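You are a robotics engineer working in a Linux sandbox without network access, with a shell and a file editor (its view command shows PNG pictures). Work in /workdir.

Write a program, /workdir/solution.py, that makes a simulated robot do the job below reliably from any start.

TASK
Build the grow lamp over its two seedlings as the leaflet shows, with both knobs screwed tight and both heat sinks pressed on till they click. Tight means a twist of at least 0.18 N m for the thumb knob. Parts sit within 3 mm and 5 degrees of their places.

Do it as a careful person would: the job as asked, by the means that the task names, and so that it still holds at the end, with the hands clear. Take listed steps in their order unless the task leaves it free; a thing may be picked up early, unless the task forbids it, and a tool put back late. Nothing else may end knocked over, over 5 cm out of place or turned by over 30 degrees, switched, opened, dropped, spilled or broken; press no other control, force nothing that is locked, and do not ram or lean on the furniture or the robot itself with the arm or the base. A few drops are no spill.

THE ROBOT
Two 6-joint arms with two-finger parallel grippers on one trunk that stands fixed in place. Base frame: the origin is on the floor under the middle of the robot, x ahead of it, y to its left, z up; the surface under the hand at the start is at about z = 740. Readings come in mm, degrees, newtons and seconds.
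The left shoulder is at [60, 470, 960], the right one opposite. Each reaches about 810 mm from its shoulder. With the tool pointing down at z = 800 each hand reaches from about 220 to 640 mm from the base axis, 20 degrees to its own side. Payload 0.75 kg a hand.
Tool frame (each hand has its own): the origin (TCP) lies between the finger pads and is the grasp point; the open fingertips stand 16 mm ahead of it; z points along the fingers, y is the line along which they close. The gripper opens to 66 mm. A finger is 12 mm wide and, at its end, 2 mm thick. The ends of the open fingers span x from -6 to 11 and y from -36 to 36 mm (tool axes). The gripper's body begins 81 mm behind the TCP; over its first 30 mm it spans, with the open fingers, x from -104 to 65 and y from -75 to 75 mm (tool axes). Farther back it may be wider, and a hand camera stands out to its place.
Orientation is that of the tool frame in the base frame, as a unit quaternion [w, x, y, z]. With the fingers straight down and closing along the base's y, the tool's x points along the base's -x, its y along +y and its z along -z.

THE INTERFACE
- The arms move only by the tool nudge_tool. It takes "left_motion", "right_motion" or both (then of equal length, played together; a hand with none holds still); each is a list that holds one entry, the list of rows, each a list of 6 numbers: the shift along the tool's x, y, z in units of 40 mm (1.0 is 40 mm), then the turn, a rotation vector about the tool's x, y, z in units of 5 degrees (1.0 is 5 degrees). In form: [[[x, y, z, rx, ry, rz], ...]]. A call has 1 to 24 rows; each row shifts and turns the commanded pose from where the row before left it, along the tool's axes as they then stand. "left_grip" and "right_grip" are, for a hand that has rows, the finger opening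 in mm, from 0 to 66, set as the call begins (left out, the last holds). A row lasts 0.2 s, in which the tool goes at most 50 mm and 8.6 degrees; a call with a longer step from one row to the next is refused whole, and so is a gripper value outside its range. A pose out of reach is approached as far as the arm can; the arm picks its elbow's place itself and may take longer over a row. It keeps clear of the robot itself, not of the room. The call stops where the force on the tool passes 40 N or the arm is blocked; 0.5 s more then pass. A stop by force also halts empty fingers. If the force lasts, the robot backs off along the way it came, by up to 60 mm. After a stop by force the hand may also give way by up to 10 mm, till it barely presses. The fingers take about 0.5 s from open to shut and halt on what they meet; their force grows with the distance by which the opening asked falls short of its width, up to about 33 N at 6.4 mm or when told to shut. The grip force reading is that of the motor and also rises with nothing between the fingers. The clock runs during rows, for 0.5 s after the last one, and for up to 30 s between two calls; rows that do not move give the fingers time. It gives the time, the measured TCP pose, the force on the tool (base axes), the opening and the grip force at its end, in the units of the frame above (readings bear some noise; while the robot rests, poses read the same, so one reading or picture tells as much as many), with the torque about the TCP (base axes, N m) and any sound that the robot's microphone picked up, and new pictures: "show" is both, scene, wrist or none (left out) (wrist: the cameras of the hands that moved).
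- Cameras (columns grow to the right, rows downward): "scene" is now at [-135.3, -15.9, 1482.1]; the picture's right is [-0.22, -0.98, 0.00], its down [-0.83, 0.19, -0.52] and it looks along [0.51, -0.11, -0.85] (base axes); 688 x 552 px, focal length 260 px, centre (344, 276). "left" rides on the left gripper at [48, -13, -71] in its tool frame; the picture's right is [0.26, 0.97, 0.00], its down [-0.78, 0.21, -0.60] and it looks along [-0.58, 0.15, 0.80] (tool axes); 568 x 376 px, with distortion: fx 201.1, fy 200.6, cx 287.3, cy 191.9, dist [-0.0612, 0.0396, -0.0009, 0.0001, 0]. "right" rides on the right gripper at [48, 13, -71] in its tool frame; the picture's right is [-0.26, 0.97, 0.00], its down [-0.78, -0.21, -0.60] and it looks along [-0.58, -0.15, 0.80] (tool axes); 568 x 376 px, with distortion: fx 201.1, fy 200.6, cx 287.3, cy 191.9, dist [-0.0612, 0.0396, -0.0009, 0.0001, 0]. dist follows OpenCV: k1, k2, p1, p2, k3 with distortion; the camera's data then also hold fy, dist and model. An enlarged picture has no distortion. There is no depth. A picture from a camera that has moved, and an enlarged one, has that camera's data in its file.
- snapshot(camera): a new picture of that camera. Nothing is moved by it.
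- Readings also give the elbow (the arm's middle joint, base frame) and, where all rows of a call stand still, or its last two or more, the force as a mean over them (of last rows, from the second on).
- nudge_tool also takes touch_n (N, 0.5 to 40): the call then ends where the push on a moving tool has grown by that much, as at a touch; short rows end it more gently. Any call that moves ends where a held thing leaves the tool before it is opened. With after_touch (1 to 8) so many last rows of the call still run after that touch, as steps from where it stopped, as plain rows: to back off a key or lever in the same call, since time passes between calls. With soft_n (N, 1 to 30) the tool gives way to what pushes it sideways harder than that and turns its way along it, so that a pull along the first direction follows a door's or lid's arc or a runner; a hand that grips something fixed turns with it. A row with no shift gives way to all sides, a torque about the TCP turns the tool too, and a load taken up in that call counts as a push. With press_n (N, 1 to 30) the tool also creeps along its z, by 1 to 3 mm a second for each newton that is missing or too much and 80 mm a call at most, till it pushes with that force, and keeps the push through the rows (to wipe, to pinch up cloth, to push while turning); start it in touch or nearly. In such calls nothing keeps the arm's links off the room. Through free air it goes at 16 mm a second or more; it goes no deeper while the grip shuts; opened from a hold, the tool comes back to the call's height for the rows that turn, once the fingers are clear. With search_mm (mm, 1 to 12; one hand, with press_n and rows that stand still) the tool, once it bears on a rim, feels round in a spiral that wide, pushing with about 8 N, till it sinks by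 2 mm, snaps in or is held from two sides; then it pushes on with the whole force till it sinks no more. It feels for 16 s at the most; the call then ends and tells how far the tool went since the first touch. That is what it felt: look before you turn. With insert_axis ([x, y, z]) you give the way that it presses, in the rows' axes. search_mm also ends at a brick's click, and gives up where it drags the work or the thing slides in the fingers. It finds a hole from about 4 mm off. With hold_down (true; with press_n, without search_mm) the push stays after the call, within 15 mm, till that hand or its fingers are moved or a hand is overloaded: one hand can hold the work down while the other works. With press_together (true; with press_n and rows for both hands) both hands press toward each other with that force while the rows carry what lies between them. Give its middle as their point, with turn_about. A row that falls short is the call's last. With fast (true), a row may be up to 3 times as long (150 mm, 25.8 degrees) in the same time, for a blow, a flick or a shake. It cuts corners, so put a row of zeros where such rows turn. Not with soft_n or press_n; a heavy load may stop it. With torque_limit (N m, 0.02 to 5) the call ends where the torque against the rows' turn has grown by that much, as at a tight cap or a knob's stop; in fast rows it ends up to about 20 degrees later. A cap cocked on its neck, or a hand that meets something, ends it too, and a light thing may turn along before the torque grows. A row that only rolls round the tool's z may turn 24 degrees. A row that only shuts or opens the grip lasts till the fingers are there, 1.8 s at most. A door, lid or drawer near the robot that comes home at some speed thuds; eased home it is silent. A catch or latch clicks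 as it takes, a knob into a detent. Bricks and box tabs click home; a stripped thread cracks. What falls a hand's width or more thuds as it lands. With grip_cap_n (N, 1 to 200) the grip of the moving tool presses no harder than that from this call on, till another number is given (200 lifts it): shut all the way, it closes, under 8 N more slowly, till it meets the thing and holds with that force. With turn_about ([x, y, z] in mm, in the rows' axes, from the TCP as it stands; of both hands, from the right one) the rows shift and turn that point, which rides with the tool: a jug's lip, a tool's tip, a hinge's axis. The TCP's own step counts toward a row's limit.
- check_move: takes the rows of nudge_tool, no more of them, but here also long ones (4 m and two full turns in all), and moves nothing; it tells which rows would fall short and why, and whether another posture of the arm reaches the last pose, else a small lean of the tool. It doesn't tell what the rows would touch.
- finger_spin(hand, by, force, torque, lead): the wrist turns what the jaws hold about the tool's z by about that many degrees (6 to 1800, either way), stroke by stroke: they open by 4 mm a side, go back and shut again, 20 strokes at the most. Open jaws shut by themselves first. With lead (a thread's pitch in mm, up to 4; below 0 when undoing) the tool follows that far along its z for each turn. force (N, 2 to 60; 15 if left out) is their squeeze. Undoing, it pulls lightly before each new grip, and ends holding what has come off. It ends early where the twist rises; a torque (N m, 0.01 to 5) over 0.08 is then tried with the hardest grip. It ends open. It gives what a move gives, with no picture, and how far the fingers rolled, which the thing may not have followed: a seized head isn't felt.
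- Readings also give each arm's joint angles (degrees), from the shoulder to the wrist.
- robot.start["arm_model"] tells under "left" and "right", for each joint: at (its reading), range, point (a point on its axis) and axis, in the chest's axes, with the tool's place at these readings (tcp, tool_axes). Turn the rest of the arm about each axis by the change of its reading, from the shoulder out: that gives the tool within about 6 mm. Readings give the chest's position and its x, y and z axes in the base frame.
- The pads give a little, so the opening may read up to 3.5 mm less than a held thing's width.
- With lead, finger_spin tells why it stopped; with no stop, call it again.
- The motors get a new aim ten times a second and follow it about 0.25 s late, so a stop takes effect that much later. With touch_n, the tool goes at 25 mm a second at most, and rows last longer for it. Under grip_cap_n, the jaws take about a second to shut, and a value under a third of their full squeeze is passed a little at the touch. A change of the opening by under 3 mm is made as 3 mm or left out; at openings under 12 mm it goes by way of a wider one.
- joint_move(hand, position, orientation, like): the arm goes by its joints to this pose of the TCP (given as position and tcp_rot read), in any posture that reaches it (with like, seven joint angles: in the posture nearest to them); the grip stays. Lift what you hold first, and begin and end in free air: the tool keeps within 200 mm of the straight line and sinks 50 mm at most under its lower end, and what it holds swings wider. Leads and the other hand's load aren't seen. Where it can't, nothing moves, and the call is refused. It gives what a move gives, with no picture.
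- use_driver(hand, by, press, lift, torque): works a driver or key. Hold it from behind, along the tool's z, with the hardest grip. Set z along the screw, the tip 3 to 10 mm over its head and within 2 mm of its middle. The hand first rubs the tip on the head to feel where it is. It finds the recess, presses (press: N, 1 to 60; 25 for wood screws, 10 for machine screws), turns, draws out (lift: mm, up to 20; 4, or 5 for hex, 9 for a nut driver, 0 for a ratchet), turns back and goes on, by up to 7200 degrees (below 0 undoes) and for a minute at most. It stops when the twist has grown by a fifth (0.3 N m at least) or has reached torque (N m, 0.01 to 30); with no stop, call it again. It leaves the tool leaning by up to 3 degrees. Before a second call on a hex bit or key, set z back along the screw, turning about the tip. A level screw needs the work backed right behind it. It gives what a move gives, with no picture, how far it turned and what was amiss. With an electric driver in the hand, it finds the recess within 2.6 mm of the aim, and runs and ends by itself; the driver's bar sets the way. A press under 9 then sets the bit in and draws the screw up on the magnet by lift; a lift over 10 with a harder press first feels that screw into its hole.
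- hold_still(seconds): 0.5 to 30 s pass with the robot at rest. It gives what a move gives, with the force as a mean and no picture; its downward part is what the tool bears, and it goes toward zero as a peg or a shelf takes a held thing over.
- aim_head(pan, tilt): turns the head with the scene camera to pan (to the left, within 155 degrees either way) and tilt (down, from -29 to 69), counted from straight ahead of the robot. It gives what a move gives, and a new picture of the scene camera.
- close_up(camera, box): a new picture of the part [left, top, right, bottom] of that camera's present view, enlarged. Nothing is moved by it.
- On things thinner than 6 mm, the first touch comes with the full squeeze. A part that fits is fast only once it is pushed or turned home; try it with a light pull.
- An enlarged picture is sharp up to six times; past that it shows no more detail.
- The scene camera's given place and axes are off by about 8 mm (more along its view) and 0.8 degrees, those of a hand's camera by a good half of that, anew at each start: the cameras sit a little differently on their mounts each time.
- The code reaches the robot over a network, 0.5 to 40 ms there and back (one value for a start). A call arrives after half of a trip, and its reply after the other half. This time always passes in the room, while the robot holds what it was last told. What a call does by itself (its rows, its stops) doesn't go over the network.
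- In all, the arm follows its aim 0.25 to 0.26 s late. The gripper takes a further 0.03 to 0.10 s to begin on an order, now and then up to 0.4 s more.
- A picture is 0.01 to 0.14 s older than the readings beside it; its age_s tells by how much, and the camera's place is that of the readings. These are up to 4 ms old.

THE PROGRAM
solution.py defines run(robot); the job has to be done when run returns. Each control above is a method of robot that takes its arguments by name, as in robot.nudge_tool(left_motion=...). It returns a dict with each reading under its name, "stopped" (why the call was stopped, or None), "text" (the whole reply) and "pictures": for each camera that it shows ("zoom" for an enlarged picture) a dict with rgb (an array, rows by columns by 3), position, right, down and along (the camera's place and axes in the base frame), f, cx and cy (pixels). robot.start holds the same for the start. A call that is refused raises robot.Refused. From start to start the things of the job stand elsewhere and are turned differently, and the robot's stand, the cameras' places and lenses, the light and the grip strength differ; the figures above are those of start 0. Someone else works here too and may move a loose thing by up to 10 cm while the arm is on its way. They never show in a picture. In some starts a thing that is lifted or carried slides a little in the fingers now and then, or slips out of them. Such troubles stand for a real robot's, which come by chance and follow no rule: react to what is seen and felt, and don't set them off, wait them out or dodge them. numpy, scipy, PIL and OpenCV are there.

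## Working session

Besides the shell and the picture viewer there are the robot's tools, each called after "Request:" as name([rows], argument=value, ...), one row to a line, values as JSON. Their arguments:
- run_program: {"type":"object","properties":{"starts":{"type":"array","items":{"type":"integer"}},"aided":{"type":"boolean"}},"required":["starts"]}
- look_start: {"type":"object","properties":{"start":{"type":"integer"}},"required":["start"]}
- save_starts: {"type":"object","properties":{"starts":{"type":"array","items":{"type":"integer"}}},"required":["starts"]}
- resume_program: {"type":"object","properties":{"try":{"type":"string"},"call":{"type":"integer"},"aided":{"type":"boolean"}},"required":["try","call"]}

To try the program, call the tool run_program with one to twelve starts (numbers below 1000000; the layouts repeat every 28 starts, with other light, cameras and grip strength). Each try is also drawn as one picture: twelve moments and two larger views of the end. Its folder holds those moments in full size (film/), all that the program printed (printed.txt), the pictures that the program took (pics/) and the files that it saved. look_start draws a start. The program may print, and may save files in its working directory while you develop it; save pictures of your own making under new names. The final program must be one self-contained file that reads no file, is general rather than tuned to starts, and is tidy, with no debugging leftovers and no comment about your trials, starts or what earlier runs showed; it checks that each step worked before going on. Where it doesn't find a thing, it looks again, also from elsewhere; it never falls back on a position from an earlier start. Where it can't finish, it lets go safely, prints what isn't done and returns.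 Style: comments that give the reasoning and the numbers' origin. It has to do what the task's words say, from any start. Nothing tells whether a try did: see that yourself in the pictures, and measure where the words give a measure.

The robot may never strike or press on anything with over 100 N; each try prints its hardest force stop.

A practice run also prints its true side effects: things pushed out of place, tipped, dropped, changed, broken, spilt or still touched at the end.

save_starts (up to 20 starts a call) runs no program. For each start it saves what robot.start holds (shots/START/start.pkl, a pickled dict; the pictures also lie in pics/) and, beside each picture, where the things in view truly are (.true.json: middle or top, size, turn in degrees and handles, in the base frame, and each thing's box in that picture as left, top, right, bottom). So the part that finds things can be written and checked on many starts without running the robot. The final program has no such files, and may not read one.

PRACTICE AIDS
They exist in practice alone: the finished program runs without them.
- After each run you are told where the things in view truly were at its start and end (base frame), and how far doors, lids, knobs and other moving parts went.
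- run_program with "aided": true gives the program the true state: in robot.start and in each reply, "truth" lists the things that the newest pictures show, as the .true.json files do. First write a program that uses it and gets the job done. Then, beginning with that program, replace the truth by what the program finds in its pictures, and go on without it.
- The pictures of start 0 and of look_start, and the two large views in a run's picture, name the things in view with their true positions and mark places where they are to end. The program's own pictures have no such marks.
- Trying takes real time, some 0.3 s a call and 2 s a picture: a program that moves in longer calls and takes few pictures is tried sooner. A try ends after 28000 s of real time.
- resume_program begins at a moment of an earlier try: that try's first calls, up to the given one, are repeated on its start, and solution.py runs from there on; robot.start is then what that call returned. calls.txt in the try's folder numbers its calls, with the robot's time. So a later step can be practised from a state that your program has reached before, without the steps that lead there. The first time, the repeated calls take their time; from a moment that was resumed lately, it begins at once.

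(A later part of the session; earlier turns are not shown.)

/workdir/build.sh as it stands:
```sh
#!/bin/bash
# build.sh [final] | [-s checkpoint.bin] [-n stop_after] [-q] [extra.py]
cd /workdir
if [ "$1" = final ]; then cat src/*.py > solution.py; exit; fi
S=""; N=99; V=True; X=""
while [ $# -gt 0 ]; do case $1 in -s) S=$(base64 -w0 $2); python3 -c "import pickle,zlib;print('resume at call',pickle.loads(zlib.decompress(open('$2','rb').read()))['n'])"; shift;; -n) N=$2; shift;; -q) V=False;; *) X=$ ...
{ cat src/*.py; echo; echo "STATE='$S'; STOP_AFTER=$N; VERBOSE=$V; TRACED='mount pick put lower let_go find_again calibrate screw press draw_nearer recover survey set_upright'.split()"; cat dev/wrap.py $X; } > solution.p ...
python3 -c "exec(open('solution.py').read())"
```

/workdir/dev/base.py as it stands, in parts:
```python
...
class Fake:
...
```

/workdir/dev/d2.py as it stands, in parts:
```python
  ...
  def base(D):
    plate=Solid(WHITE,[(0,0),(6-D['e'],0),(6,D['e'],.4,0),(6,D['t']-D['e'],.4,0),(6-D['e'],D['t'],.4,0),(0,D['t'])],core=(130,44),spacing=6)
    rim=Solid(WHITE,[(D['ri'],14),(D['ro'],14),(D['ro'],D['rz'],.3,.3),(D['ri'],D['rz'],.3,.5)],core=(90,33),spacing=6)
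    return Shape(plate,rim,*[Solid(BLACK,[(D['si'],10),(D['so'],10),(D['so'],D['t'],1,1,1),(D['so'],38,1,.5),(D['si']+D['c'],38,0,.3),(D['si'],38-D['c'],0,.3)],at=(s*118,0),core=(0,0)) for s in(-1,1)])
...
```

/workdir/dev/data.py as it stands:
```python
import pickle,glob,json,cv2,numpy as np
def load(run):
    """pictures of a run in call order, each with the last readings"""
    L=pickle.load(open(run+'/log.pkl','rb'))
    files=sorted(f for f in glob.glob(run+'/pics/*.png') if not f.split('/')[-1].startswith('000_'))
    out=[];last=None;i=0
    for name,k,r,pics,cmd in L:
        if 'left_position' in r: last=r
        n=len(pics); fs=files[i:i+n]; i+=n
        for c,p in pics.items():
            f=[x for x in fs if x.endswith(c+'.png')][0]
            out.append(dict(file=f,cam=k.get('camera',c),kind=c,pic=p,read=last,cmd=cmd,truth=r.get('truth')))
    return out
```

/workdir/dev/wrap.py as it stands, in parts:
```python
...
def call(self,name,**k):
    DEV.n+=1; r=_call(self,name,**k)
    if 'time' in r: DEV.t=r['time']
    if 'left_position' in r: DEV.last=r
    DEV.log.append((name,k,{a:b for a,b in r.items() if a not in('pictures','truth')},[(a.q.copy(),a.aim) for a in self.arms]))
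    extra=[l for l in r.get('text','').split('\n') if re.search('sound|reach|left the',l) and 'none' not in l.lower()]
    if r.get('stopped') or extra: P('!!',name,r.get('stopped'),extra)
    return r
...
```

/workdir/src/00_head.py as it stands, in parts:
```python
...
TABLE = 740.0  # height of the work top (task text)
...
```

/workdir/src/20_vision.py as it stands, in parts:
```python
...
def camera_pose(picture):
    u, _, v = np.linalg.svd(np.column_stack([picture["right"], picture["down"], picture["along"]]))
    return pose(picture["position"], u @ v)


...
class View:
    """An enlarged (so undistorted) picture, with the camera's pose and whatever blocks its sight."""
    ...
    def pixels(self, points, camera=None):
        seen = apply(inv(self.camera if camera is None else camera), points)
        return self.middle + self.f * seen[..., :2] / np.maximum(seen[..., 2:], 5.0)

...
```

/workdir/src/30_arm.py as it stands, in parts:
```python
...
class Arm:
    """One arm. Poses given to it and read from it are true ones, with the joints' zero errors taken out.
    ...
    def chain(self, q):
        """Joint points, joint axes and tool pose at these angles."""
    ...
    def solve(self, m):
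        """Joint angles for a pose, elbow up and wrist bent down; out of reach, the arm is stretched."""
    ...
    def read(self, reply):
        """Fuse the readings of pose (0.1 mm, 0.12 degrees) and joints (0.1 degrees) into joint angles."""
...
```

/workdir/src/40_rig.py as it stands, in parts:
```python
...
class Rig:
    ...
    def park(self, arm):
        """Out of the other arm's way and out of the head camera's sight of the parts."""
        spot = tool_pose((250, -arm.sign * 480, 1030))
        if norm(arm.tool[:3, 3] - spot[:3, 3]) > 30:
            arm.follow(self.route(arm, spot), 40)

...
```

View /workdir/runs/017_start0/film/11_1039s.png

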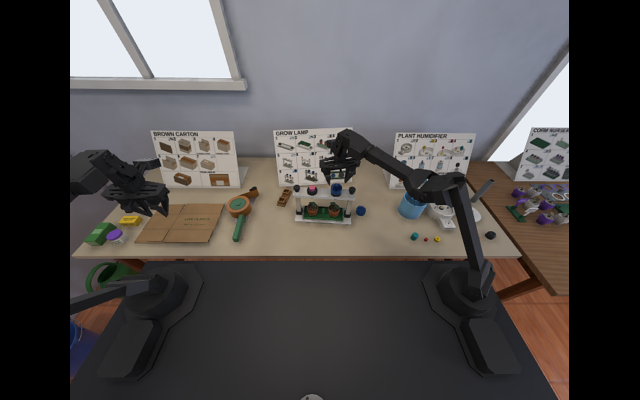

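```bash
cd /workdir/dev; cat stub.py joints.py; cat > k1.py <<'E'
exec(open('/workdir/dev/base.py').read())
np.set_printoptions(precision=2,suppress=True,linewidth=200)
class G: robot=Fake(0)
a=Arm(G,'right')
L=pickle.load(open('../runs/017_start0/log.pkl','rb'))
for name,k,r,S in L[-16:-2]:
    if 'right_force' not in r: continue
    q,aim=S[0]; pts,ax,m=a.chain(q)
    tau=np.cross(ax,(m[:3,3]-pts)/1000)@np.array(r['right_force'])+ax@np.array(r['right_torque'])
    print(r['time'],len(k['right_motion'][0]),'lead',a.solve(aim)-q,'tau',-tau,'F',r['right_force'])
E
python3 k1.py
```

```text
import pickle,time
np.set_printoptions(precision=2,suppress=True,linewidth=200)
def camera_pose(p):
    u,_,v=np.linalg.svd(np.column_stack([p['right'],p['down'],p['along']])); return pose(p['position'],u@v)
class Rig0:
    def __init__(s,robot):
        s.robot=robot; s.arms={}; s.log=[]; s.last=robot.start
        s.arms={h:Arm(s,h) for h in('left','right')}
    def call(s,name,**k):
        r=getattr(s.robot,name)(**k)
        if 'left_position' in r:
            s.last=r
            for a in s.arms.values(): a.read(r)
        s.log.append((name,k,{a:b for a,b in r.items() if a!='pictures'},{a:{x:y for x,y in b.items() if x!='rgb'} for a,b in r.get('pictures',{}).items()},{h:a.aim for h,a in s.arms.items()}))
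        return r
    def zoom(s,a,P,half):
        C=a.tool@a.mount; c=apply(inv(C),P); f=201.1; u=287.3+f*c[0]/c[2]; v=191.9+f*c[1]/c[2]
        hv=min(f*half/c[2],188); hu=hv*568/376; u=min(max(u,hu),568-hu); v=min(max(v,hv),376-hv)
        return s.call('close_up',camera=a.name,box=[float(u-hu),float(v-hv),float(u+hu),float(v+hv)])
    def save(s): pickle.dump(s.log,open('log.pkl','wb'))
# joints.py run arm first last : aim less angle, and angle change, per call
exec(open('/workdir/dev/show.py').read().split("if __name__")[0]); exec(src('40'))
np.set_printoptions(precision=2,suppress=True,linewidth=200,formatter={'float':lambda x:'%6.2f'%x})
L=pickle.load(open(rundir(sys.argv[1])+'/log.pkl','rb')); k='RL'.index(sys.argv[2]); a=Rig(Fake(0)).arms[k]
n0=int(open(rundir(sys.argv[1])+'/out.txt').read().split()[0]); n0=n0 if n0>10 else 0
pq=pa=None
for i in range(len(L)-1):
    n=n0+i+1; q=L[i][3][k][0]; aim=a.solve(L[i+1][3][k][1])
    if int(sys.argv[3])<=n<=int(sys.argv[4]) and pq is not None and L[i][0]=='nudge_tool' and a.name+'_motion' in L[i][1]:
        print(n,len(L[i][1][a.name+'_motion'][0]),'daim',aim-pa,'dq',q-pq,'aim-q',aim-q)
    pq,pa=q,aim
1016.9 2 lead [ 0.06 -3.35 -0.46 -0.42 -0.3   0.35] tau [ 0.24  2.01  2.15  0.18  0.97 -0.02] F [4.6, 3.9, 4.0]
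1017.6 1 lead [ 0.1  -0.61 -0.57  0.    0.74  0.26] tau [-0.14  1.54  2.76 -0.03  1.87  0.01] F [7.4, 7.5, 3.0]
1018.4 1 lead [ 0.2  -0.74 -1.28 -0.09  0.1   0.25] tau [-0.07  0.6   3.56  0.03  3.32  0.01] F [12.1, 11.8, 0.8]
1019.4 2 lead [ 0.16 -3.02 -1.14  0.11  0.89  0.13] tau [0.08 1.82 2.11 0.   1.01 0.02] F [4.6, 4.2, 3.6]
1020.3 2 lead [ 0.24 -0.46 -0.77 -0.3   0.46  0.21] tau [ 0.75  1.73  1.41  0.27  0.31 -0.04] F [3.0, 1.1, 3.6]
1021.4 3 lead [ 0.26 -0.6  -0.38 -0.06  0.04  0.25] tau [ 0.08  1.08  0.46  0.13 -0.19  0.  ] F [-0.2, -0.4, 2.2]
1022.7 4 lead [ 0.05 -0.58 -0.21  0.31  0.23 -0.23] tau [-0.64  7.23  6.47 -0.3   2.41  0.04] F [8.7, 9.9, 13.2]
1024.2 5 lead [ 0.1  -0.07 -0.58 -0.33  0.58  0.46] tau [-0.13  8.89  7.57  0.11  2.51 -0.01] F [9.9, 9.9, 16.4]
1026.2 7 lead [ 0.14  0.28 -0.48  0.07  0.48  0.06] tau [ 0.66 10.45  7.97  0.51  2.06  0.04] F [9.1, 7.0, 19.3]
1028.5 9 lead [ 0.33  0.78 -0.64  0.1   0.56  0.3 ] tau [ 0.17  6.76  2.4   0.23 -1.18  0.03] F [-5.1, -5.4, 12.3]
1031.2 11 lead [ 0.38  1.12 -0.49  0.11  0.42  0.58] tau [ 0.89 10.51  7.    0.45  1.   -0.02] F [5.5, 3.1, 19.7]
1034.4 13 lead [ 0.46  1.45 -0.43  0.11  0.52  0.14] tau [ 1.46 10.62  4.76  0.65 -1.04  0.04] F [-2.5, -6.2, 19.7]
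1035.1 1 lead [ 0.46  1.54  0.24  0.17 -0.24  0.5 ] tau [-0.29  4.    3.2  -0.    0.94  0.01] F [3.1, 3.7, 7.3]
1037.0 2 lead [ 0.28 -1.17 -0.39 -0.02 -0.05  0.28] tau [ 0.59 -0.04  0.17  0.2   0.22  0.02] F [1.4, -0.2, -0.2]
```

```bash
cd /workdir/dev; cat > k1.py <<'E'
exec(open('/workdir/dev/base.py').read())
np.set_printoptions(precision=2,suppress=True,linewidth=200)
class G: robot=Fake(0)
a=Arm(G,'right')
L=pickle.load(open('../runs/017_start0/log.pkl','rb'))
for i in range(len(L)-14,len(L)-2):
    name,k,r,S=L[i]
    if 'right_force' not in r: continue
    q=S[0][0]; aim=L[i+1][3][0][1]; pts,ax,m=a.chain(q)
    tau=np.cross(ax,(m[:3,3]-pts)/1000)@np.array(r['right_force'])+ax@np.array(r['right_torque'])
    print(r['time'],len(k['right_motion'][0]),'lead',a.solve(aim)-q,'tau',-tau,'F',r['right_force'])
for d in sorted(glob.glob('../runs/*/log.pkl')):
    L=pickle.load(open(d,'rb'))
    for i,e in enumerate(L):
        r=e[2]
        for h in('right','left'):
            if h+'_force' in r and (abs(r[h+'_force'][2])>17 or (r.get('stopped') and h+'_motion' in e[1] and 'force' in r['stopped'])):
                a=Arm(G,h); a.read(r); pts,ax,m=a.chain(a.q)
                tau=np.cross(ax,(m[:3,3]-pts)/1000)@np.array(r[h+'_force'])+ax@np.array(r[h+'_torque'])
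                print(d[8:18],i,h,r[h+'_position'],r[h+'_force'],'tau',-tau,(r.get('stopped') or '')[:90])
E
python3 k1.py | head -60; python3 - <<'E'
import pickle
s=pickle.load(open('/workdir/shots/0/start.pkl','rb'))
print(s['arm_model']['right'].keys()); print([k for k in s])
E
```

```text
1018.4 1 lead [ 0.22 -3.07 -0.36 -0.14  0.05  0.23] tau [-0.07  0.6   3.56  0.03  3.32  0.01] F [12.1, 11.8, 0.8]
1019.4 2 lead [ 0.35 -0.44 -0.72 -0.29  0.2   0.32] tau [0.08 1.82 2.11 0.   1.01 0.02] F [4.6, 4.2, 3.6]
1020.3 2 lead [ 0.24 -0.45 -0.21  0.14 -0.11 -0.03] tau [ 0.75  1.73  1.41  0.27  0.31 -0.04] F [3.0, 1.1, 3.6]
1021.4 3 lead [-0.   -0.58  0.15 -0.06 -0.51  0.13] tau [ 0.08  1.08  0.46  0.13 -0.19  0.  ] F [-0.2, -0.4, 2.2]
1022.7 4 lead [ 0.05 -0.55  0.31 -0.13 -0.32  0.13] tau [-0.64  7.23  6.47 -0.3   2.41  0.04] F [8.7, 9.9, 13.2]
1024.2 5 lead [ 0.11 -0.02  0.09  0.11 -0.14  0.1 ] tau [-0.13  8.89  7.57  0.11  2.51 -0.01] F [9.9, 9.9, 16.4]
1026.2 7 lead [ 0.35  0.35  0.17  0.07 -0.23  0.42] tau [ 0.66 10.45  7.97  0.51  2.06  0.04] F [9.1, 7.0, 19.3]
1028.5 9 lead [ 0.37  0.86 -0.02  0.1  -0.14  0.3 ] tau [ 0.17  6.76  2.4   0.23 -1.18  0.03] F [-5.1, -5.4, 12.3]
1031.2 11 lead [ 0.38  1.21  0.11  0.11 -0.27  0.22] tau [ 0.89 10.51  7.    0.45  1.   -0.02] F [5.5, 3.1, 19.7]
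1034.4 13 lead [ 0.46  1.55  0.14  0.11 -0.17  0.5 ] tau [ 1.46 10.62  4.76  0.65 -1.04  0.04] F [-2.5, -6.2, 19.7]
1035.1 1 lead [ 0.27 -1.18 -0.39 -0.02 -0.04  0.27] tau [-0.29  4.    3.2  -0.    0.94  0.01] F [3.1, 3.7, 7.3]
1037.0 2 lead [ 0.28 -1.17 -0.39 -0.02 -0.05  0.28] tau [ 0.59 -0.04  0.17  0.2   0.22  0.02] F [1.4, -0.2, -0.2]
007_start0 107 right [423.6, -286.0, 756.0] [-0.4, 0.0, 2.8] tau [-0.04  1.27  0.6  -0.08  0.14 -0.03] stopped in row 12 (right hand): the force on the tool changed by as much as was asked; the
007_start0 118 right [425.5, -285.2, 756.1] [-8.5, -6.0, 20.6] tau [ 0.61  5.83 -0.78  0.18 -2.48  0.01] 
007_start0 119 right [425.6, -285.2, 756.0] [-10.6, -6.1, 27.8] tau [ 0.22  8.14 -0.4   0.08 -3.07  0.05] 
007_start0 120 right [426.2, -283.3, 756.3] [-0.5, 0.1, -0.4] tau [-0.07 -0.06 -0.07 -0.09  0.1  -0.06] stopped in row 3 (right hand): the force on the tool passed its limit at 42 N (the reading
008_start0 351 right [314.1, -70.8, 769.5] [-1.7, 0.0, 20.3] tau [-0.61  8.38  3.41 -0.11 -1.23 -0.05] 
008_start0 352 right [316.1, -68.7, 769.7] [-2.8, -1.4, 24.1] tau [-0.7   9.85  3.64 -0.19 -1.57 -0.04] 
008_start0 353 right [316.2, -68.8, 769.7] [1.8, 4.9, 23.2] tau [-0.45 11.14  6.64 -0.01  0.21 -0.06] 
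008_start0 354 right [315.9, -69.1, 769.7] [1.2, 1.4, 17.5] tau [ 0.24  8.4   4.61  0.08  0.13 -0.11] 
008_start0 356 right [315.6, -69.4, 769.5] [-1.9, -0.6, 22.9] tau [-0.68  9.66  3.94  0.03 -1.19  0.09] 
017_start0 345 right [453.5, -91.7, 938.5] [9.1, 7.0, 19.3] tau [ 0.66 10.45  7.97  0.51  2.06  0.04] 
017_start0 347 right [453.7, -91.6, 938.4] [5.5, 3.1, 19.7] tau [ 0.89 10.51  7.    0.45  1.   -0.02] 
017_start0 348 right [454.8, -91.6, 937.9] [-2.5, -6.2, 19.7] tau [ 1.46 10.62  4.76  0.65 -1.04  0.04] 
dict_keys(['at', 'range', 'point', 'axis', 'slides', 'tcp', 'tool_axes'])
['stopped', 'text', 'time', 'left_position', 'left_tcp_rot', 'left_force', 'left_torque', 'left_finger_gap', 'left_finger_force', 'left_joint angles', 'left_elbow', 'right_position', 'right_tcp_rot', 'right_force', 'right_torque', 'right_finger_gap', 'right_finger_force', 'right_joint angles', 'right_elbow', 'chest position', 'chest axes', 'head pan, tilt', 'pictures', 'arm_model']
```

```bash
cd /workdir
python3 - <<'E'
import json,numpy as np
R={}
for n in range(28):
    T=json.load(open('shots/%d/pics/000_scene.true.json'%n))['things']
    b=[t for t in T if t['name']=='lamp base'][0]
    for t in T: R.setdefault(t['name'],[]).append(t['centre'][:2]+[t['centre'][0]-b['centre'][0],t['centre'][1]-b['centre'][1]])
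for k,v in R.items(): v=np.array(v); print(k,len(v),v.min(0),v.max(0))
import pickle
for n in range(0,40,4):
    s=pickle.load(open('shots/%d/start.pkl'%n,'rb')); p=s['pictures']['scene']; print(n,p['position'],p['f'],s['head pan, tilt'],s['left_position'],s['right_position'])
E
cat > dev/x_probe.py <<'E'
def begin(g):
    for a in g.arms: g.park(a)
    r=g.call('aim_head',pan=0,tilt=48); wide=r['pictures']['scene']; out=[wide]
    v=View(wide,camera_pose(wide)); size=v.size
    for x,y in itertools.product((370,660),(-390,-60,270)):
        c=v.pixels(np.array([x,y,TABLE+20.])); half=size/2/4.2
        out.append(g.call('close_up',camera='scene',box=[*map(float,c-half),*map(float,c+half)])['pictures']['zoom'])
    c=v.pixels(np.array([500,-50,TABLE+20.])); half=size/2/1.7
    out.append(g.call('close_up',camera='scene',box=[*map(float,c-half),*map(float,c+half)])['pictures']['zoom'])
    pickle.dump(dict(pics=[{**p,'rgb':cv2.imencode('.png',p['rgb'])[1]} for p in out],truth=r['truth'],q=[a.q for a in g.arms]),open('survey.pkl','wb'))
    raise StopIteration
E
./build.sh dev/x_probe.py
```

```text
lamp base 28 [ 418. -152.    0.    0.] [555. 124.   0.   0.]
pot saucer 28 [ 297. -116. -148.  -47.] [ 407.  184. -112.   82.]
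lamp bar 28 [ 536. -117.  100.  -63.] [682. 133. 159.  83.]
square post 56 [426. 108. -11. 170.] [686. 376. 200. 284.]
seedling pot 56 [ 290.   55. -153.  136.] [693. 389. 198. 343.]
lamp shade 56 [ 284. -420. -151. -360.] [ 737.  -52.  252. -153.]
light module 56 [ 257. -378. -189. -353.] [668. 414. 237. 304.]
thumb knob 56 [ 275. -422. -174. -360.] [744.   1. 313.  24.]
heat sink 56 [ 283. -421. -163. -360.] [621.  49. 128. 126.]
post holder 14 [459. 113.  22. 171.] [601. 340. 167. 267.]
filter cartridge 10 [ 325. -452. -128. -433.] [ 375. -302. -106. -379.]
green tape gun 1 [449. 514.   2. 401.] [449. 514.   2. 401.]
humidifier tank 2 [ 485. -532.   48. -462.] [ 485. -482.   50. -455.]
float ring 1 [ 415. -555. -140. -501.] [ 415. -555. -140. -501.]
0 [-135.3  -15.9 1482.1] 259.6 [-12.5, 58.7] [336.1, 111.4, 1026.4] [307.8, -176.1, 1080.0]
4 [-117.8   18.4 1505.9] 265.6 [11.6, 42.3] [358.8, 215.3, 1039.0] [283.9, -62.2, 1064.7]
8 [-125.     9.7 1492.6] 342.8 [6.8, 51.0] [318.6, 153.7, 1021.9] [372.7, -189.0, 983.2]
12 [-122.8   -9.7 1495.5] 339.8 [-6.5, 49.1] [328.5, 132.6, 988.4] [335.8, -111.2, 1037.9]
16 [-127.9    2.6 1488.2] 350.8 [1.9, 54.1] [406.5, 258.3, 1039.9] [337.7, -107.2, 1023.6]
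20 [-121.8   -6.6 1496.5] 314.7 [-4.4, 48.4] [322.2, 147.2, 1016.5] [320.8, -149.7, 1026.4]
24 [-127.8   17.4 1490.6] 336.2 [12.4, 52.4] [371.8, 304.6, 1008.7] [347.5, -68.6, 1025.8]
28 [-129.5  -20.  1489.2] 338.2 [-14.4, 53.4] [333.5, 119.6, 1038.3] [341.1, -242.3, 1040.9]
32 [-133.3   18.5 1484.7] 311.3 [14.1, 56.7] [336.6, 248.8, 1077.5] [340.3, -99.8, 1035.7]
36 [-128.1  -12.2 1489.2] 259.2 [-8.8, 53.5] [377.8, 178.4, 984.5] [402.0, -203.2, 1001.7]
```

Request:
run_program(starts=[112,113,114,115,116,117,118,119,120,121,122,123], aided=true)

```text
start 112: the program ran to its end; ended at 9 s after 10 calls; force stops 0; side effects: none; picture: runs/018_start112/film.png
truly, at the start (base frame, mm): lamp base middle [445.0, -40.0, 759.0], turned -90.0 degrees; pot saucer middle [315.0, -71.0, 757.0], turned -102.0 degrees; lamp bar middle [556.0, -50.0, 747.0], turned -91.0 degrees; square post middle [537.0, 171.0, 832.0], turned -104.0 degrees; seedling pot middle [309.0, 104.0, 780.0], turned 62.0 degrees; lamp shade middle [663.0, -270.0, 762.0], turned -71.0 degrees; light module middle [365.0, 189.0, 749.0], turned 5.0 degrees; square post middle [601.0, 154.0, 832.0], turned -104.0 degrees; seedling pot middle [457.0, 178.0, 780.0], turned -167.0 degrees; lamp shade middle [366.0, -366.0, 762.0], turned 135.0 degrees; light module middle [293.0, -300.0, 749.0], turned 141.0 degrees; thumb knob middle [497.0, -312.0, 753.0], turned 81.0 degrees; heat sink middle [475.0, -232.0, 755.0], turned -110.0 degrees; thumb knob middle [558.0, -252.0, 753.0], turned 113.0 degrees; heat sink middle [340.0, -228.0, 755.0], turned 150.0 degrees; post holder middle [569.0, 163.0, 754.0], turned -104.0 degrees
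truly, at the end (base frame, mm): lamp base middle [445.0, -40.0, 759.0], turned -90.0 degrees; pot saucer middle [315.0, -71.0, 757.0], turned -102.0 degrees; lamp bar middle [556.0, -50.0, 747.0], turned -91.0 degrees; square post middle [537.0, 171.0, 832.0], turned -104.0 degrees; seedling pot middle [309.0, 104.0, 780.0], turned 62.0 degrees; lamp shade middle [663.0, -270.0, 762.0], turned -71.0 degrees; light module middle [365.0, 189.0, 749.0], turned 5.0 degrees; square post middle [601.0, 154.0, 832.0], turned -104.0 degrees; seedling pot middle [457.0, 178.0, 780.0], turned -167.0 degrees; lamp shade middle [366.0, -366.0, 762.0], turned 135.0 degrees; light module middle [293.0, -300.0, 749.0], turned 141.0 degrees; thumb knob middle [497.0, -312.0, 753.0], turned 81.0 degrees; heat sink middle [475.0, -232.0, 755.0], turned -110.0 degrees; thumb knob middle [558.0, -252.0, 753.0], turned 113.0 degrees; heat sink middle [340.0, -228.0, 755.0], turned 150.0 degrees; filter cartridge middle [325.0, -452.0, 756.0], turned 90.0 degrees

start 113: the program ran to its end; ended at 8 s after 10 calls; force stops 0; side effects: none; picture: runs/018_start113/film.png
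truly, at the start (base frame, mm): lamp base middle [452.0, 70.0, 759.0], turned -89.0 degrees; pot saucer middle [332.0, 22.0, 757.0], turned -94.0 degrees; lamp bar middle [560.0, 71.0, 747.0], turned -93.0 degrees; square post middle [506.0, 252.0, 832.0], turned -86.0 degrees; seedling pot middle [579.0, 323.0, 780.0], turned 5.0 degrees; lamp shade middle [612.0, -265.0, 762.0], turned -177.0 degrees; light module middle [338.0, 357.0, 749.0], turned 132.0 degrees; square post middle [571.0, 256.0, 832.0], turned -86.0 degrees; seedling pot middle [313.0, 215.0, 780.0], turned 146.0 degrees; lamp shade middle [363.0, -255.0, 762.0], turned 131.0 degrees; light module middle [360.0, -156.0, 749.0], turned 130.0 degrees; thumb knob middle [578.0, -130.0, 753.0], turned 29.0 degrees; heat sink middle [463.0, -161.0, 755.0], turned 65.0 degrees; thumb knob middle [647.0, -193.0, 753.0], turned -163.0 degrees; heat sink middle [289.0, -121.0, 755.0], turned 81.0 degrees; tank lid middle [465.0, -678.0, 754.0], turned 90.0 degrees
truly, at the end (base frame, mm): lamp base middle [452.0, 70.0, 759.0], turned -89.0 degrees; pot saucer middle [332.0, 22.0, 757.0], turned -94.0 degrees; lamp bar middle [560.0, 71.0, 747.0], turned -93.0 degrees; square post middle [506.0, 252.0, 832.0], turned -86.0 degrees; seedling pot middle [579.0, 323.0, 780.0], turned 5.0 degrees; lamp shade middle [612.0, -265.0, 762.0], turned -177.0 degrees; light module middle [338.0, 357.0, 749.0], turned 132.0 degrees; square post middle [571.0, 256.0, 832.0], turned -86.0 degrees; seedling pot middle [313.0, 215.0, 780.0], turned 146.0 degrees; lamp shade middle [363.0, -255.0, 762.0], turned 131.0 degrees; light module middle [360.0, -156.0, 749.0], turned 130.0 degrees; thumb knob middle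 [578.0, -130.0, 753.0], turned 29.0 degrees; heat sink middle [463.0, -161.0, 755.0], turned 65.0 degrees; thumb knob middle [647.0, -193.0, 753.0], turned -163.0 degrees; heat sink middle [289.0, -121.0, 755.0], turned 81.0 degrees; float ring middle [315.0, -455.0, 747.0], turned 90.0 degrees

start 114: the program ran to its end; ended at 9 s after 10 calls; force stops 0; side effects: none; picture: runs/018_start114/film.png
truly, at the start (base frame, mm): lamp base middle [439.0, -19.0, 759.0], turned -89.0 degrees; pot saucer middle [327.0, -31.0, 757.0], turned -88.0 degrees; lamp bar middle [574.0, -6.0, 747.0], turned -88.0 degrees; square post middle [523.0, 194.0, 832.0], turned -64.0 degrees; seedling pot middle [305.0, 125.0, 780.0], turned 47.0 degrees; lamp shade middle [559.0, -379.0, 762.0], turned -19.0 degrees; light module middle [337.0, 197.0, 749.0], turned 146.0 degrees; square post middle [583.0, 223.0, 832.0], turned -64.0 degrees; seedling pot middle [425.0, 212.0, 780.0], turned 4.0 degrees; lamp shade middle [331.0, -265.0, 762.0], turned -18.0 degrees; light module middle [319.0, -203.0, 749.0], turned 109.0 degrees; thumb knob middle [580.0, -311.0, 753.0], turned 6.0 degrees; heat sink middle [410.0, -212.0, 755.0], turned 25.0 degrees; thumb knob middle [556.0, -193.0, 753.0], turned -101.0 degrees; heat sink middle [442.0, -300.0, 755.0], turned -99.0 degrees; humidifier tank middle [485.0, -482.0, 790.0], turned 90.0 degrees
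truly, at the end (base frame, mm): lamp base middle [439.0, -19.0, 759.0], turned -89.0 degrees; pot saucer middle [327.0, -31.0, 757.0], turned -88.0 degrees; lamp bar middle [574.0, -6.0, 747.0], turned -88.0 degrees; square post middle [523.0, 194.0, 832.0], turned -64.0 degrees; seedling pot middle [305.0, 125.0, 780.0], turned 47.0 degrees; lamp shade middle [559.0, -379.0, 762.0], turned -19.0 degrees; light module middle [337.0, 197.0, 749.0], turned 146.0 degrees; square post middle [583.0, 223.0, 832.0], turned -64.0 degrees; seedling pot middle [425.0, 212.0, 780.0], turned 4.0 degrees; lamp shade middle [331.0, -265.0, 762.0], turned -18.0 degrees; light module middle [319.0, -203.0, 749.0], turned 109.0 degrees; thumb knob middle [580.0, -311.0, 753.0], turned 6.0 degrees; heat sink middle [410.0, -212.0, 755.0], turned 25.0 degrees; thumb knob middle [556.0, -193.0, 753.0], turned -101.0 degrees; heat sink middle [442.0, -300.0, 755.0], turned -99.0 degrees; filter cartridge middle [325.0, -452.0, 756.0], turned 90.0 degrees

start 115: the program ran to its end; ended at 9 s after 10 calls; force stops 0; side effects: none; picture: runs/018_start115/film.png
truly, at the start (base frame, mm): lamp base middle [437.0, 107.0, 759.0], turned -97.0 degrees; pot saucer middle [304.0, 140.0, 757.0], turned 83.0 degrees; lamp bar middle [571.0, 133.0, 747.0], turned -91.0 degrees; square post middle [426.0, 305.0, 832.0], turned -84.0 degrees; seedling pot middle [593.0, 385.0, 780.0], turned -64.0 degrees; lamp shade middle [551.0, -217.0, 762.0], turned 116.0 degrees; light module middle [279.0, 366.0, 749.0], turned 138.0 degrees; square post middle [492.0, 312.0, 832.0], turned -84.0 degrees; seedling pot middle [400.0, 389.0, 780.0], turned -90.0 degrees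; lamp shade middle [321.0, -103.0, 762.0], turned -99.0 degrees; light module middle [284.0, -12.0, 749.0], turned -74.0 degrees; thumb knob middle [380.0, -106.0, 753.0], turned -6.0 degrees; heat sink middle [338.0, -180.0, 755.0], turned 169.0 degrees; thumb knob middle [448.0, -104.0, 753.0], turned -39.0 degrees; heat sink middle [565.0, -111.0, 755.0], turned -12.0 degrees; post holder middle [459.0, 309.0, 754.0], turned -84.0 degrees
truly, at the end (base frame, mm): lamp base middle [437.0, 107.0, 759.0], turned -97.0 degrees; pot saucer middle [304.0, 140.0, 757.0], turned 83.0 degrees; lamp bar middle [571.0, 133.0, 747.0], turned -91.0 degrees; square post middle [426.0, 305.0, 832.0], turned -84.0 degrees; seedling pot middle [593.0, 385.0, 780.0], turned -64.0 degrees; lamp shade middle [551.0, -217.0, 762.0], turned 116.0 degrees; light module middle [279.0, 366.0, 749.0], turned 138.0 degrees; square post middle [492.0, 312.0, 832.0], turned -84.0 degrees; seedling pot middle [400.0, 389.0, 780.0], turned -90.0 degrees; lamp shade middle [321.0, -103.0, 762.0], turned -99.0 degrees; light module middle [284.0, -12.0, 749.0], turned -74.0 degrees; thumb knob middle [380.0, -106.0, 753.0], turned -6.0 degrees; heat sink middle [338.0, -180.0, 755.0], turned 169.0 degrees; thumb knob middle [448.0, -104.0, 753.0], turned -39.0 degrees; heat sink middle [565.0, -111.0, 755.0], turned -12.0 degrees; float ring middle [315.0, -405.0, 747.0], turned 90.0 degrees

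start 116: the program ran to its end; ended at 8 s after 10 calls; force stops 0; side effects: none; picture: runs/018_start116/film.png
truly, at the start (base frame, mm): lamp base middle [444.0, 117.0, 759.0], turned -86.0 degrees; pot saucer middle [309.0, 113.0, 757.0], turned -86.0 degrees; lamp bar middle [555.0, 110.0, 747.0], turned -90.0 degrees; square post middle [459.0, 339.0, 832.0], turned -89.0 degrees; seedling pot middle [368.0, 354.0, 780.0], turned 41.0 degrees; lamp shade middle [317.0, -192.0, 762.0], turned -129.0 degrees; light module middle [620.0, 253.0, 749.0], turned -169.0 degrees; square post middle [525.0, 340.0, 832.0], turned -89.0 degrees; seedling pot middle [611.0, 348.0, 780.0], turned -48.0 degrees; lamp shade middle [640.0, -170.0, 762.0], turned 163.0 degrees; light module middle [365.0, -127.0, 749.0], turned -109.0 degrees; thumb knob middle [418.0, -243.0, 753.0], turned -99.0 degrees; heat sink middle [426.0, -88.0, 755.0], turned -167.0 degrees; thumb knob middle [606.0, -75.0, 753.0], turned 128.0 degrees; heat sink middle [335.0, -39.0, 755.0], turned -43.0 degrees; filter cartridge middle [325.0, -302.0, 756.0], turned 90.0 degrees
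truly, at the end (base frame, mm): lamp base middle [444.0, 117.0, 759.0], turned -86.0 degrees; pot saucer middle [309.0, 113.0, 757.0], turned -86.0 degrees; lamp bar middle [555.0, 110.0, 747.0], turned -90.0 degrees; square post middle [459.0, 339.0, 832.0], turned -89.0 degrees; seedling pot middle [368.0, 354.0, 780.0], turned 41.0 degrees; lamp shade middle [317.0, -192.0, 762.0], turned -129.0 degrees; light module middle [620.0, 253.0, 749.0], turned -169.0 degrees; square post middle [525.0, 340.0, 832.0], turned -89.0 degrees; seedling pot middle [611.0, 348.0, 780.0], turned -48.0 degrees; lamp shade middle [640.0, -170.0, 762.0], turned 163.0 degrees; light module middle [365.0, -127.0, 749.0], turned -109.0 degrees; thumb knob middle [418.0, -243.0, 753.0], turned -99.0 degrees; heat sink middle [426.0, -88.0, 755.0], turned -167.0 degrees; thumb knob middle [606.0, -75.0, 753.0], turned 128.0 degrees; heat sink middle [335.0, -39.0, 755.0], turned -43.0 degrees; float ring middle [315.0, -405.0, 747.0], turned 90.0 degrees

start 117: the program ran to its end; ended at 9 s after 10 calls; force stops 0; side effects: none; picture: runs/018_start117/film.png
truly, at the start (base frame, mm): lamp base middle [435.0, -81.0, 759.0], turned -92.0 degrees; pot saucer middle [302.0, -115.0, 757.0], turned -95.0 degrees; lamp bar middle [571.0, -92.0, 747.0], turned -86.0 degrees; square post middle [457.0, 108.0, 832.0], turned -82.0 degrees; seedling pot middle [310.0, 194.0, 780.0], turned -42.0 degrees; lamp shade middle [650.0, -400.0, 762.0], turned 75.0 degrees; light module middle [508.0, 177.0, 749.0], turned 140.0 degrees; square post middle [522.0, 118.0, 832.0], turned -82.0 degrees; seedling pot middle [326.0, 55.0, 780.0], turned -122.0 degrees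; lamp shade middle [471.0, -338.0, 762.0], turned 178.0 degrees; light module middle [295.0, -304.0, 749.0], turned -38.0 degrees; thumb knob middle [441.0, -403.0, 753.0], turned 28.0 degrees; heat sink middle [544.0, -421.0, 755.0], turned -162.0 degrees; thumb knob middle [348.0, -422.0, 753.0], turned 116.0 degrees; heat sink middle [368.0, -276.0, 755.0], turned -135.0 degrees; post holder middle [489.0, 113.0, 754.0], turned -82.0 degrees
truly, at the end (base frame, mm): lamp base middle [435.0, -81.0, 759.0], turned -92.0 degrees; pot saucer middle [302.0, -115.0, 757.0], turned -95.0 degrees; lamp bar middle [571.0, -92.0, 747.0], turned -86.0 degrees; square post middle [457.0, 108.0, 832.0], turned -82.0 degrees; seedling pot middle [310.0, 194.0, 780.0], turned -42.0 degrees; lamp shade middle [650.0, -400.0, 762.0], turned 75.0 degrees; light module middle [508.0, 177.0, 749.0], turned 140.0 degrees; square post middle [522.0, 118.0, 832.0], turned -82.0 degrees; seedling pot middle [326.0, 55.0, 780.0], turned -122.0 degrees; lamp shade middle [471.0, -338.0, 762.0], turned 178.0 degrees; light module middle [295.0, -304.0, 749.0], turned -38.0 degrees; thumb knob middle [441.0, -403.0, 753.0], turned 28.0 degrees; heat sink middle [544.0, -421.0, 755.0], turned -162.0 degrees; thumb knob middle [348.0, -422.0, 753.0], turned 116.0 degrees; heat sink middle [368.0, -276.0, 755.0], turned -135.0 degrees; filter cartridge middle [325.0, -502.0, 756.0], turned 90.0 degrees

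start 118: the program ran to its end; ended at 9 s after 10 calls; force stops 0; side effects: none; picture: runs/018_start118/film.png
truly, at the start (base frame, mm): lamp base middle [447.0, 113.0, 759.0], turned -96.0 degrees; pot saucer middle [315.0, 184.0, 757.0], turned -83.0 degrees; lamp bar middle [586.0, 81.0, 747.0], turned -99.0 degrees; square post middle [545.0, 304.0, 832.0], turned -96.0 degrees; seedling pot middle [298.0, 364.0, 780.0], turned 16.0 degrees; lamp shade middle [468.0, -230.0, 762.0], turned -113.0 degrees; light module middle [642.0, 372.0, 749.0], turned -60.0 degrees; square post middle [611.0, 297.0, 832.0], turned -96.0 degrees; seedling pot middle [446.0, 342.0, 780.0], turned 155.0 degrees; lamp shade middle [307.0, -52.0, 762.0], turned -103.0 degrees; light module middle [328.0, -171.0, 749.0], turned -44.0 degrees; thumb knob middle [634.0, -99.0, 753.0], turned -84.0 degrees; heat sink middle [394.0, -117.0, 755.0], turned 0.0 degrees; thumb knob middle [491.0, -75.0, 753.0], turned 38.0 degrees; heat sink middle [328.0, 34.0, 755.0], turned -43.0 degrees; filter cartridge middle [325.0, -302.0, 756.0], turned 90.0 degrees
truly, at the end (base frame, mm): lamp base middle [447.0, 113.0, 759.0], turned -96.0 degrees; pot saucer middle [315.0, 184.0, 757.0], turned -83.0 degrees; lamp bar middle [586.0, 81.0, 747.0], turned -99.0 degrees; square post middle [545.0, 304.0, 832.0], turned -96.0 degrees; seedling pot middle [298.0, 364.0, 780.0], turned 16.0 degrees; lamp shade middle [468.0, -230.0, 762.0], turned -113.0 degrees; light module middle [642.0, 372.0, 749.0], turned -60.0 degrees; square post middle [611.0, 297.0, 832.0], turned -96.0 degrees; seedling pot middle [446.0, 342.0, 780.0], turned 155.0 degrees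; lamp shade middle [307.0, -52.0, 762.0], turned -103.0 degrees; light module middle [328.0, -171.0, 749.0], turned -44.0 degrees; thumb knob middle [634.0, -99.0, 753.0], turned -84.0 degrees; heat sink middle [394.0, -117.0, 755.0], turned 0.0 degrees; thumb knob middle [491.0, -75.0, 753.0], turned 38.0 degrees; heat sink middle [328.0, 34.0, 755.0], turned -43.0 degrees; float ring middle [315.0, -405.0, 747.0], turned 90.0 degrees

start 119: the program ran to its end; ended at 8 s after 10 calls; force stops 0; side effects: none; picture: runs/018_start119/film.png
truly, at the start (base frame, mm): lamp base middle [437.0, -20.0, 759.0], turned -91.0 degrees; pot saucer middle [318.0, -30.0, 757.0], turned -89.0 degrees; lamp bar middle [596.0, -30.0, 747.0], turned -95.0 degrees; square post middle [537.0, 156.0, 832.0], turned -86.0 degrees; seedling pot middle [452.0, 192.0, 780.0], turned -169.0 degrees; lamp shade middle [302.0, -305.0, 762.0], turned -37.0 degrees; light module middle [321.0, 108.0, 749.0], turned -150.0 degrees; square post middle [603.0, 161.0, 832.0], turned -86.0 degrees; seedling pot middle [553.0, 233.0, 780.0], turned -102.0 degrees; lamp shade middle [684.0, -321.0, 762.0], turned 156.0 degrees; light module middle [333.0, -215.0, 749.0], turned 71.0 degrees; thumb knob middle [569.0, -246.0, 753.0], turned 169.0 degrees; heat sink middle [381.0, -290.0, 755.0], turned -157.0 degrees; thumb knob middle [477.0, -284.0, 753.0], turned -176.0 degrees; heat sink middle [535.0, -353.0, 755.0], turned -11.0 degrees; brown carton left bottom flap middle [335.0, 730.0, 748.0], turned to 0.0 degrees (shut 90.0, open 0.0)
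truly, at the end (base frame, mm): lamp base middle [437.0, -20.0, 759.0], turned -91.0 degrees; pot saucer middle [318.0, -30.0, 757.0], turned -89.0 degrees; lamp bar middle [596.0, -30.0, 747.0], turned -95.0 degrees; square post middle [537.0, 156.0, 832.0], turned -86.0 degrees; seedling pot middle [452.0, 192.0, 780.0], turned -169.0 degrees; lamp shade middle [302.0, -305.0, 762.0], turned -37.0 degrees; light module middle [321.0, 108.0, 749.0], turned -150.0 degrees; square post middle [603.0, 161.0, 832.0], turned -86.0 degrees; seedling pot middle [553.0, 233.0, 780.0], turned -102.0 degrees; lamp shade middle [684.0, -321.0, 762.0], turned 156.0 degrees; light module middle [333.0, -215.0, 749.0], turned 71.0 degrees; thumb knob middle [569.0, -246.0, 753.0], turned 169.0 degrees; heat sink middle [381.0, -290.0, 755.0], turned -157.0 degrees; thumb knob middle [477.0, -284.0, 753.0], turned -176.0 degrees; heat sink middle [535.0, -353.0, 755.0], turned -11.0 degrees; filter cartridge middle [325.0, -452.0, 756.0], turned 90.0 degrees
truly, parts that move: brown carton left bottom flap turns from 90 (shut) to 0 (open) degrees: 0 at the start, 0 to 0 on the way, 0 at the end

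start 120: the program ran to its end; ended at 9 s after 10 calls; force stops 0; side effects: none; picture: runs/018_start120/film.png
truly, at the start (base frame, mm): lamp base middle [451.0, 15.0, 759.0], turned -91.0 degrees; pot saucer middle [322.0, 21.0, 757.0], turned -88.0 degrees; lamp bar middle [598.0, -35.0, 747.0], turned -94.0 degrees; square post middle [497.0, 201.0, 832.0], turned -93.0 degrees; seedling pot middle [410.0, 237.0, 780.0], turned -172.0 degrees; lamp shade middle [485.0, -321.0, 762.0], turned 14.0 degrees; light module middle [275.0, 209.0, 749.0], turned 78.0 degrees; square post middle [563.0, 197.0, 832.0], turned -93.0 degrees; seedling pot middle [544.0, 292.0, 780.0], turned 95.0 degrees; lamp shade middle [700.0, -201.0, 762.0], turned 26.0 degrees; light module middle [454.0, -161.0, 749.0], turned 23.0 degrees; thumb knob middle [508.0, -258.0, 753.0], turned 147.0 degrees; heat sink middle [389.0, -252.0, 755.0], turned -110.0 degrees; thumb knob middle [611.0, -225.0, 753.0], turned -133.0 degrees; heat sink middle [342.0, -130.0, 755.0], turned -130.0 degrees; post holder middle [530.0, 199.0, 754.0], turned -93.0 degrees
truly, at the end (base frame, mm): lamp base middle [451.0, 15.0, 759.0], turned -91.0 degrees; pot saucer middle [322.0, 21.0, 757.0], turned -88.0 degrees; lamp bar middle [598.0, -35.0, 747.0], turned -94.0 degrees; square post middle [497.0, 201.0, 832.0], turned -93.0 degrees; seedling pot middle [410.0, 237.0, 780.0], turned -172.0 degrees; lamp shade middle [485.0, -321.0, 762.0], turned 14.0 degrees; light module middle [275.0, 209.0, 749.0], turned 78.0 degrees; square post middle [563.0, 197.0, 832.0], turned -93.0 degrees; seedling pot middle [544.0, 292.0, 780.0], turned 95.0 degrees; lamp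 shade middle [700.0, -201.0, 762.0], turned 26.0 degrees; light module middle [454.0, -161.0, 749.0], turned 23.0 degrees; thumb knob middle [508.0, -258.0, 753.0], turned 147.0 degrees; heat sink middle [389.0, -252.0, 755.0], turned -110.0 degrees; thumb knob middle [611.0, -225.0, 753.0], turned -133.0 degrees; heat sink middle [342.0, -130.0, 755.0], turned -130.0 degrees; float keeper middle [315.0, -455.0, 747.0], turned 90.0 degrees

start 121: the program ran to its end; ended at 8 s after 10 calls; force stops 0; side effects: none; picture: runs/018_start121/film.png
truly, at the start (base frame, mm): lamp base middle [495.0, 110.0, 759.0], turned -90.0 degrees; pot saucer middle [367.0, 100.0, 757.0], turned -86.0 degrees; lamp bar middle [628.0, 130.0, 747.0], turned -87.0 degrees; square post middle [539.0, 339.0, 832.0], turned -109.0 degrees; seedling pot middle [351.0, 290.0, 780.0], turned 122.0 degrees; lamp shade middle [616.0, -60.0, 762.0], turned -98.0 degrees; light module middle [372.0, 414.0, 749.0], turned 107.0 degrees; square post middle [601.0, 317.0, 832.0], turned -109.0 degrees; seedling pot middle [445.0, 381.0, 780.0], turned 62.0 degrees; lamp shade middle [537.0, -108.0, 762.0], turned 52.0 degrees; light module middle [458.0, -70.0, 749.0], turned -156.0 degrees; thumb knob middle [321.0, -61.0, 753.0], turned 84.0 degrees; heat sink middle [397.0, -83.0, 755.0], turned -86.0 degrees; thumb knob middle [489.0, -188.0, 753.0], turned -23.0 degrees; heat sink middle [621.0, -162.0, 755.0], turned -170.0 degrees; filter cartridge middle [375.0, -302.0, 756.0], turned 90.0 degrees
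truly, at the end (base frame, mm): lamp base middle [495.0, 110.0, 759.0], turned -90.0 degrees; pot saucer middle [367.0, 100.0, 757.0], turned -86.0 degrees; lamp bar middle [628.0, 130.0, 747.0], turned -87.0 degrees; square post middle [539.0, 339.0, 832.0], turned -109.0 degrees; seedling pot middle [351.0, 290.0, 780.0], turned 122.0 degrees; lamp shade middle [616.0, -60.0, 762.0], turned -98.0 degrees; light module middle [372.0, 414.0, 749.0], turned 107.0 degrees; square post middle [601.0, 317.0, 832.0], turned -109.0 degrees; seedling pot middle [445.0, 381.0, 780.0], turned 62.0 degrees; lamp shade middle [537.0, -108.0, 762.0], turned 52.0 degrees; light module middle [458.0, -70.0, 749.0], turned -156.0 degrees; thumb knob middle [321.0, -61.0, 753.0], turned 84.0 degrees; heat sink middle [397.0, -83.0, 755.0], turned -86.0 degrees; thumb knob middle [489.0, -188.0, 753.0], turned -23.0 degrees; heat sink middle [621.0, -162.0, 755.0], turned -170.0 degrees; float ring middle [365.0, -405.0, 747.0], turned 90.0 degrees

start 122: the program ran to its end; ended at 9 s after 10 calls; force stops 0; side effects: none; picture: runs/018_start122/film.png
truly, at the start (base frame, mm): lamp base middle [448.0, -32.0, 759.0], turned -95.0 degrees; pot saucer middle [302.0, 50.0, 757.0], turned -90.0 degrees; lamp bar middle [556.0, -57.0, 747.0], turned -92.0 degrees; square post middle [517.0, 180.0, 832.0], turned -88.0 degrees; seedling pot middle [400.0, 151.0, 780.0], turned -87.0 degrees; lamp shade middle [583.0, -240.0, 762.0], turned -154.0 degrees; light module middle [338.0, 239.0, 749.0], turned 95.0 degrees; square post middle [583.0, 182.0, 832.0], turned -88.0 degrees; seedling pot middle [404.0, 235.0, 780.0], turned -9.0 degrees;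 lamp shade middle [698.0, -358.0, 762.0], turned 140.0 degrees; light module middle [401.0, -260.0, 749.0], turned 56.0 degrees; thumb knob middle [496.0, -253.0, 753.0], turned 101.0 degrees; heat sink middle [485.0, -377.0, 755.0], turned 107.0 degrees; thumb knob middle [349.0, -223.0, 753.0], turned -90.0 degrees; heat sink middle [375.0, -358.0, 755.0], turned -38.0 degrees; post holder middle [550.0, 181.0, 754.0], turned -88.0 degrees
truly, at the end (base frame, mm): lamp base middle [448.0, -32.0, 759.0], turned -95.0 degrees; pot saucer middle [302.0, 50.0, 757.0], turned -90.0 degrees; lamp bar middle [556.0, -57.0, 747.0], turned -92.0 degrees; square post middle [517.0, 180.0, 832.0], turned -88.0 degrees; seedling pot middle [400.0, 151.0, 780.0], turned -87.0 degrees; lamp shade middle [583.0, -240.0, 762.0], turned -154.0 degrees; light module middle [338.0, 239.0, 749.0], turned 95.0 degrees; square post middle [583.0, 182.0, 832.0], turned -88.0 degrees; seedling pot middle [404.0, 235.0, 780.0], turned -9.0 degrees; lamp shade middle [698.0, -358.0, 762.0], turned 140.0 degrees; light module middle [401.0, -260.0, 749.0], turned 56.0 degrees; thumb knob middle [496.0, -253.0, 753.0], turned 101.0 degrees; heat sink middle [485.0, -377.0, 755.0], turned 107.0 degrees; thumb knob middle [349.0, -223.0, 753.0], turned -90.0 degrees; heat sink middle [375.0, -358.0, 755.0], turned -38.0 degrees; filter cartridge middle [325.0, -452.0, 756.0], turned 90.0 degrees

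start 123: the program ran to its end; ended at 9 s after 10 calls; force stops 0; side effects: none; picture: runs/018_start123/film.png
truly, at the start (base frame, mm): lamp base middle [444.0, -23.0, 759.0], turned -86.0 degrees; pot saucer middle [308.0, 9.0, 757.0], turned -84.0 degrees; lamp bar middle [555.0, 10.0, 747.0], turned -90.0 degrees; square post middle [528.0, 207.0, 832.0], turned -100.0 degrees; seedling pot middle [497.0, 300.0, 780.0], turned -82.0 degrees; lamp shade middle [508.0, -208.0, 762.0], turned 117.0 degrees; light module middle [416.0, 172.0, 749.0], turned -29.0 degrees; square post middle [593.0, 196.0, 832.0], turned -100.0 degrees; seedling pot middle [326.0, 212.0, 780.0], turned -158.0 degrees; lamp shade middle [467.0, -329.0, 762.0], turned 97.0 degrees; light module middle [285.0, 145.0, 749.0], turned 60.0 degrees; thumb knob middle [613.0, 1.0, 753.0], turned -105.0 degrees; heat sink middle [305.0, -140.0, 755.0], turned -102.0 degrees; thumb knob middle [598.0, -297.0, 753.0], turned -125.0 degrees; heat sink middle [349.0, -218.0, 755.0], turned 135.0 degrees; filter cartridge middle [325.0, -402.0, 756.0], turned 90.0 degrees
truly, at the end (base frame, mm): lamp base middle [444.0, -23.0, 759.0], turned -86.0 degrees; pot saucer middle [308.0, 9.0, 757.0], turned -84.0 degrees; lamp bar middle [555.0, 10.0, 747.0], turned -90.0 degrees; square post middle [528.0, 207.0, 832.0], turned -100.0 degrees; seedling pot middle [497.0, 300.0, 780.0], turned -82.0 degrees; lamp shade middle [508.0, -208.0, 762.0], turned 117.0 degrees; light module middle [416.0, 172.0, 749.0], turned -29.0 degrees; square post middle [593.0, 196.0, 832.0], turned -100.0 degrees; seedling pot middle [326.0, 212.0, 780.0], turned -158.0 degrees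; lamp shade middle [467.0, -329.0, 762.0], turned 97.0 degrees; light module middle [285.0, 145.0, 749.0], turned 60.0 degrees; thumb knob middle [613.0, 1.0, 753.0], turned -105.0 degrees; heat sink middle [305.0, -140.0, 755.0], turned -102.0 degrees; thumb knob middle [598.0, -297.0, 753.0], turned -125.0 degrees; heat sink middle [349.0, -218.0, 755.0], turned 135.0 degrees; float keeper middle [315.0, -455.0, 747.0], turned 90.0 degrees
```

```bash
cd /workdir; ls -la --time-style=full-iso runs/*/survey.pkl | awk '{print $7,$9}'
```

```text
13:50:55.759893779 runs/018_start112/survey.pkl
13:50:37.438761861 runs/018_start113/survey.pkl
13:51:15.348747702 runs/018_start114/survey.pkl
13:51:13.377420334 runs/018_start115/survey.pkl
13:50:38.315456638 runs/018_start116/survey.pkl
13:50:38.422727838 runs/018_start117/survey.pkl
13:51:14.921798435 runs/018_start118/survey.pkl
13:50:58.373075066 runs/018_start119/survey.pkl
13:50:33.455892713 runs/018_start120/survey.pkl
13:50:59.297571774 runs/018_start121/survey.pkl
13:51:14.550158742 runs/018_start122/survey.pkl
13:51:00.078040377 runs/018_start123/survey.pkl
```

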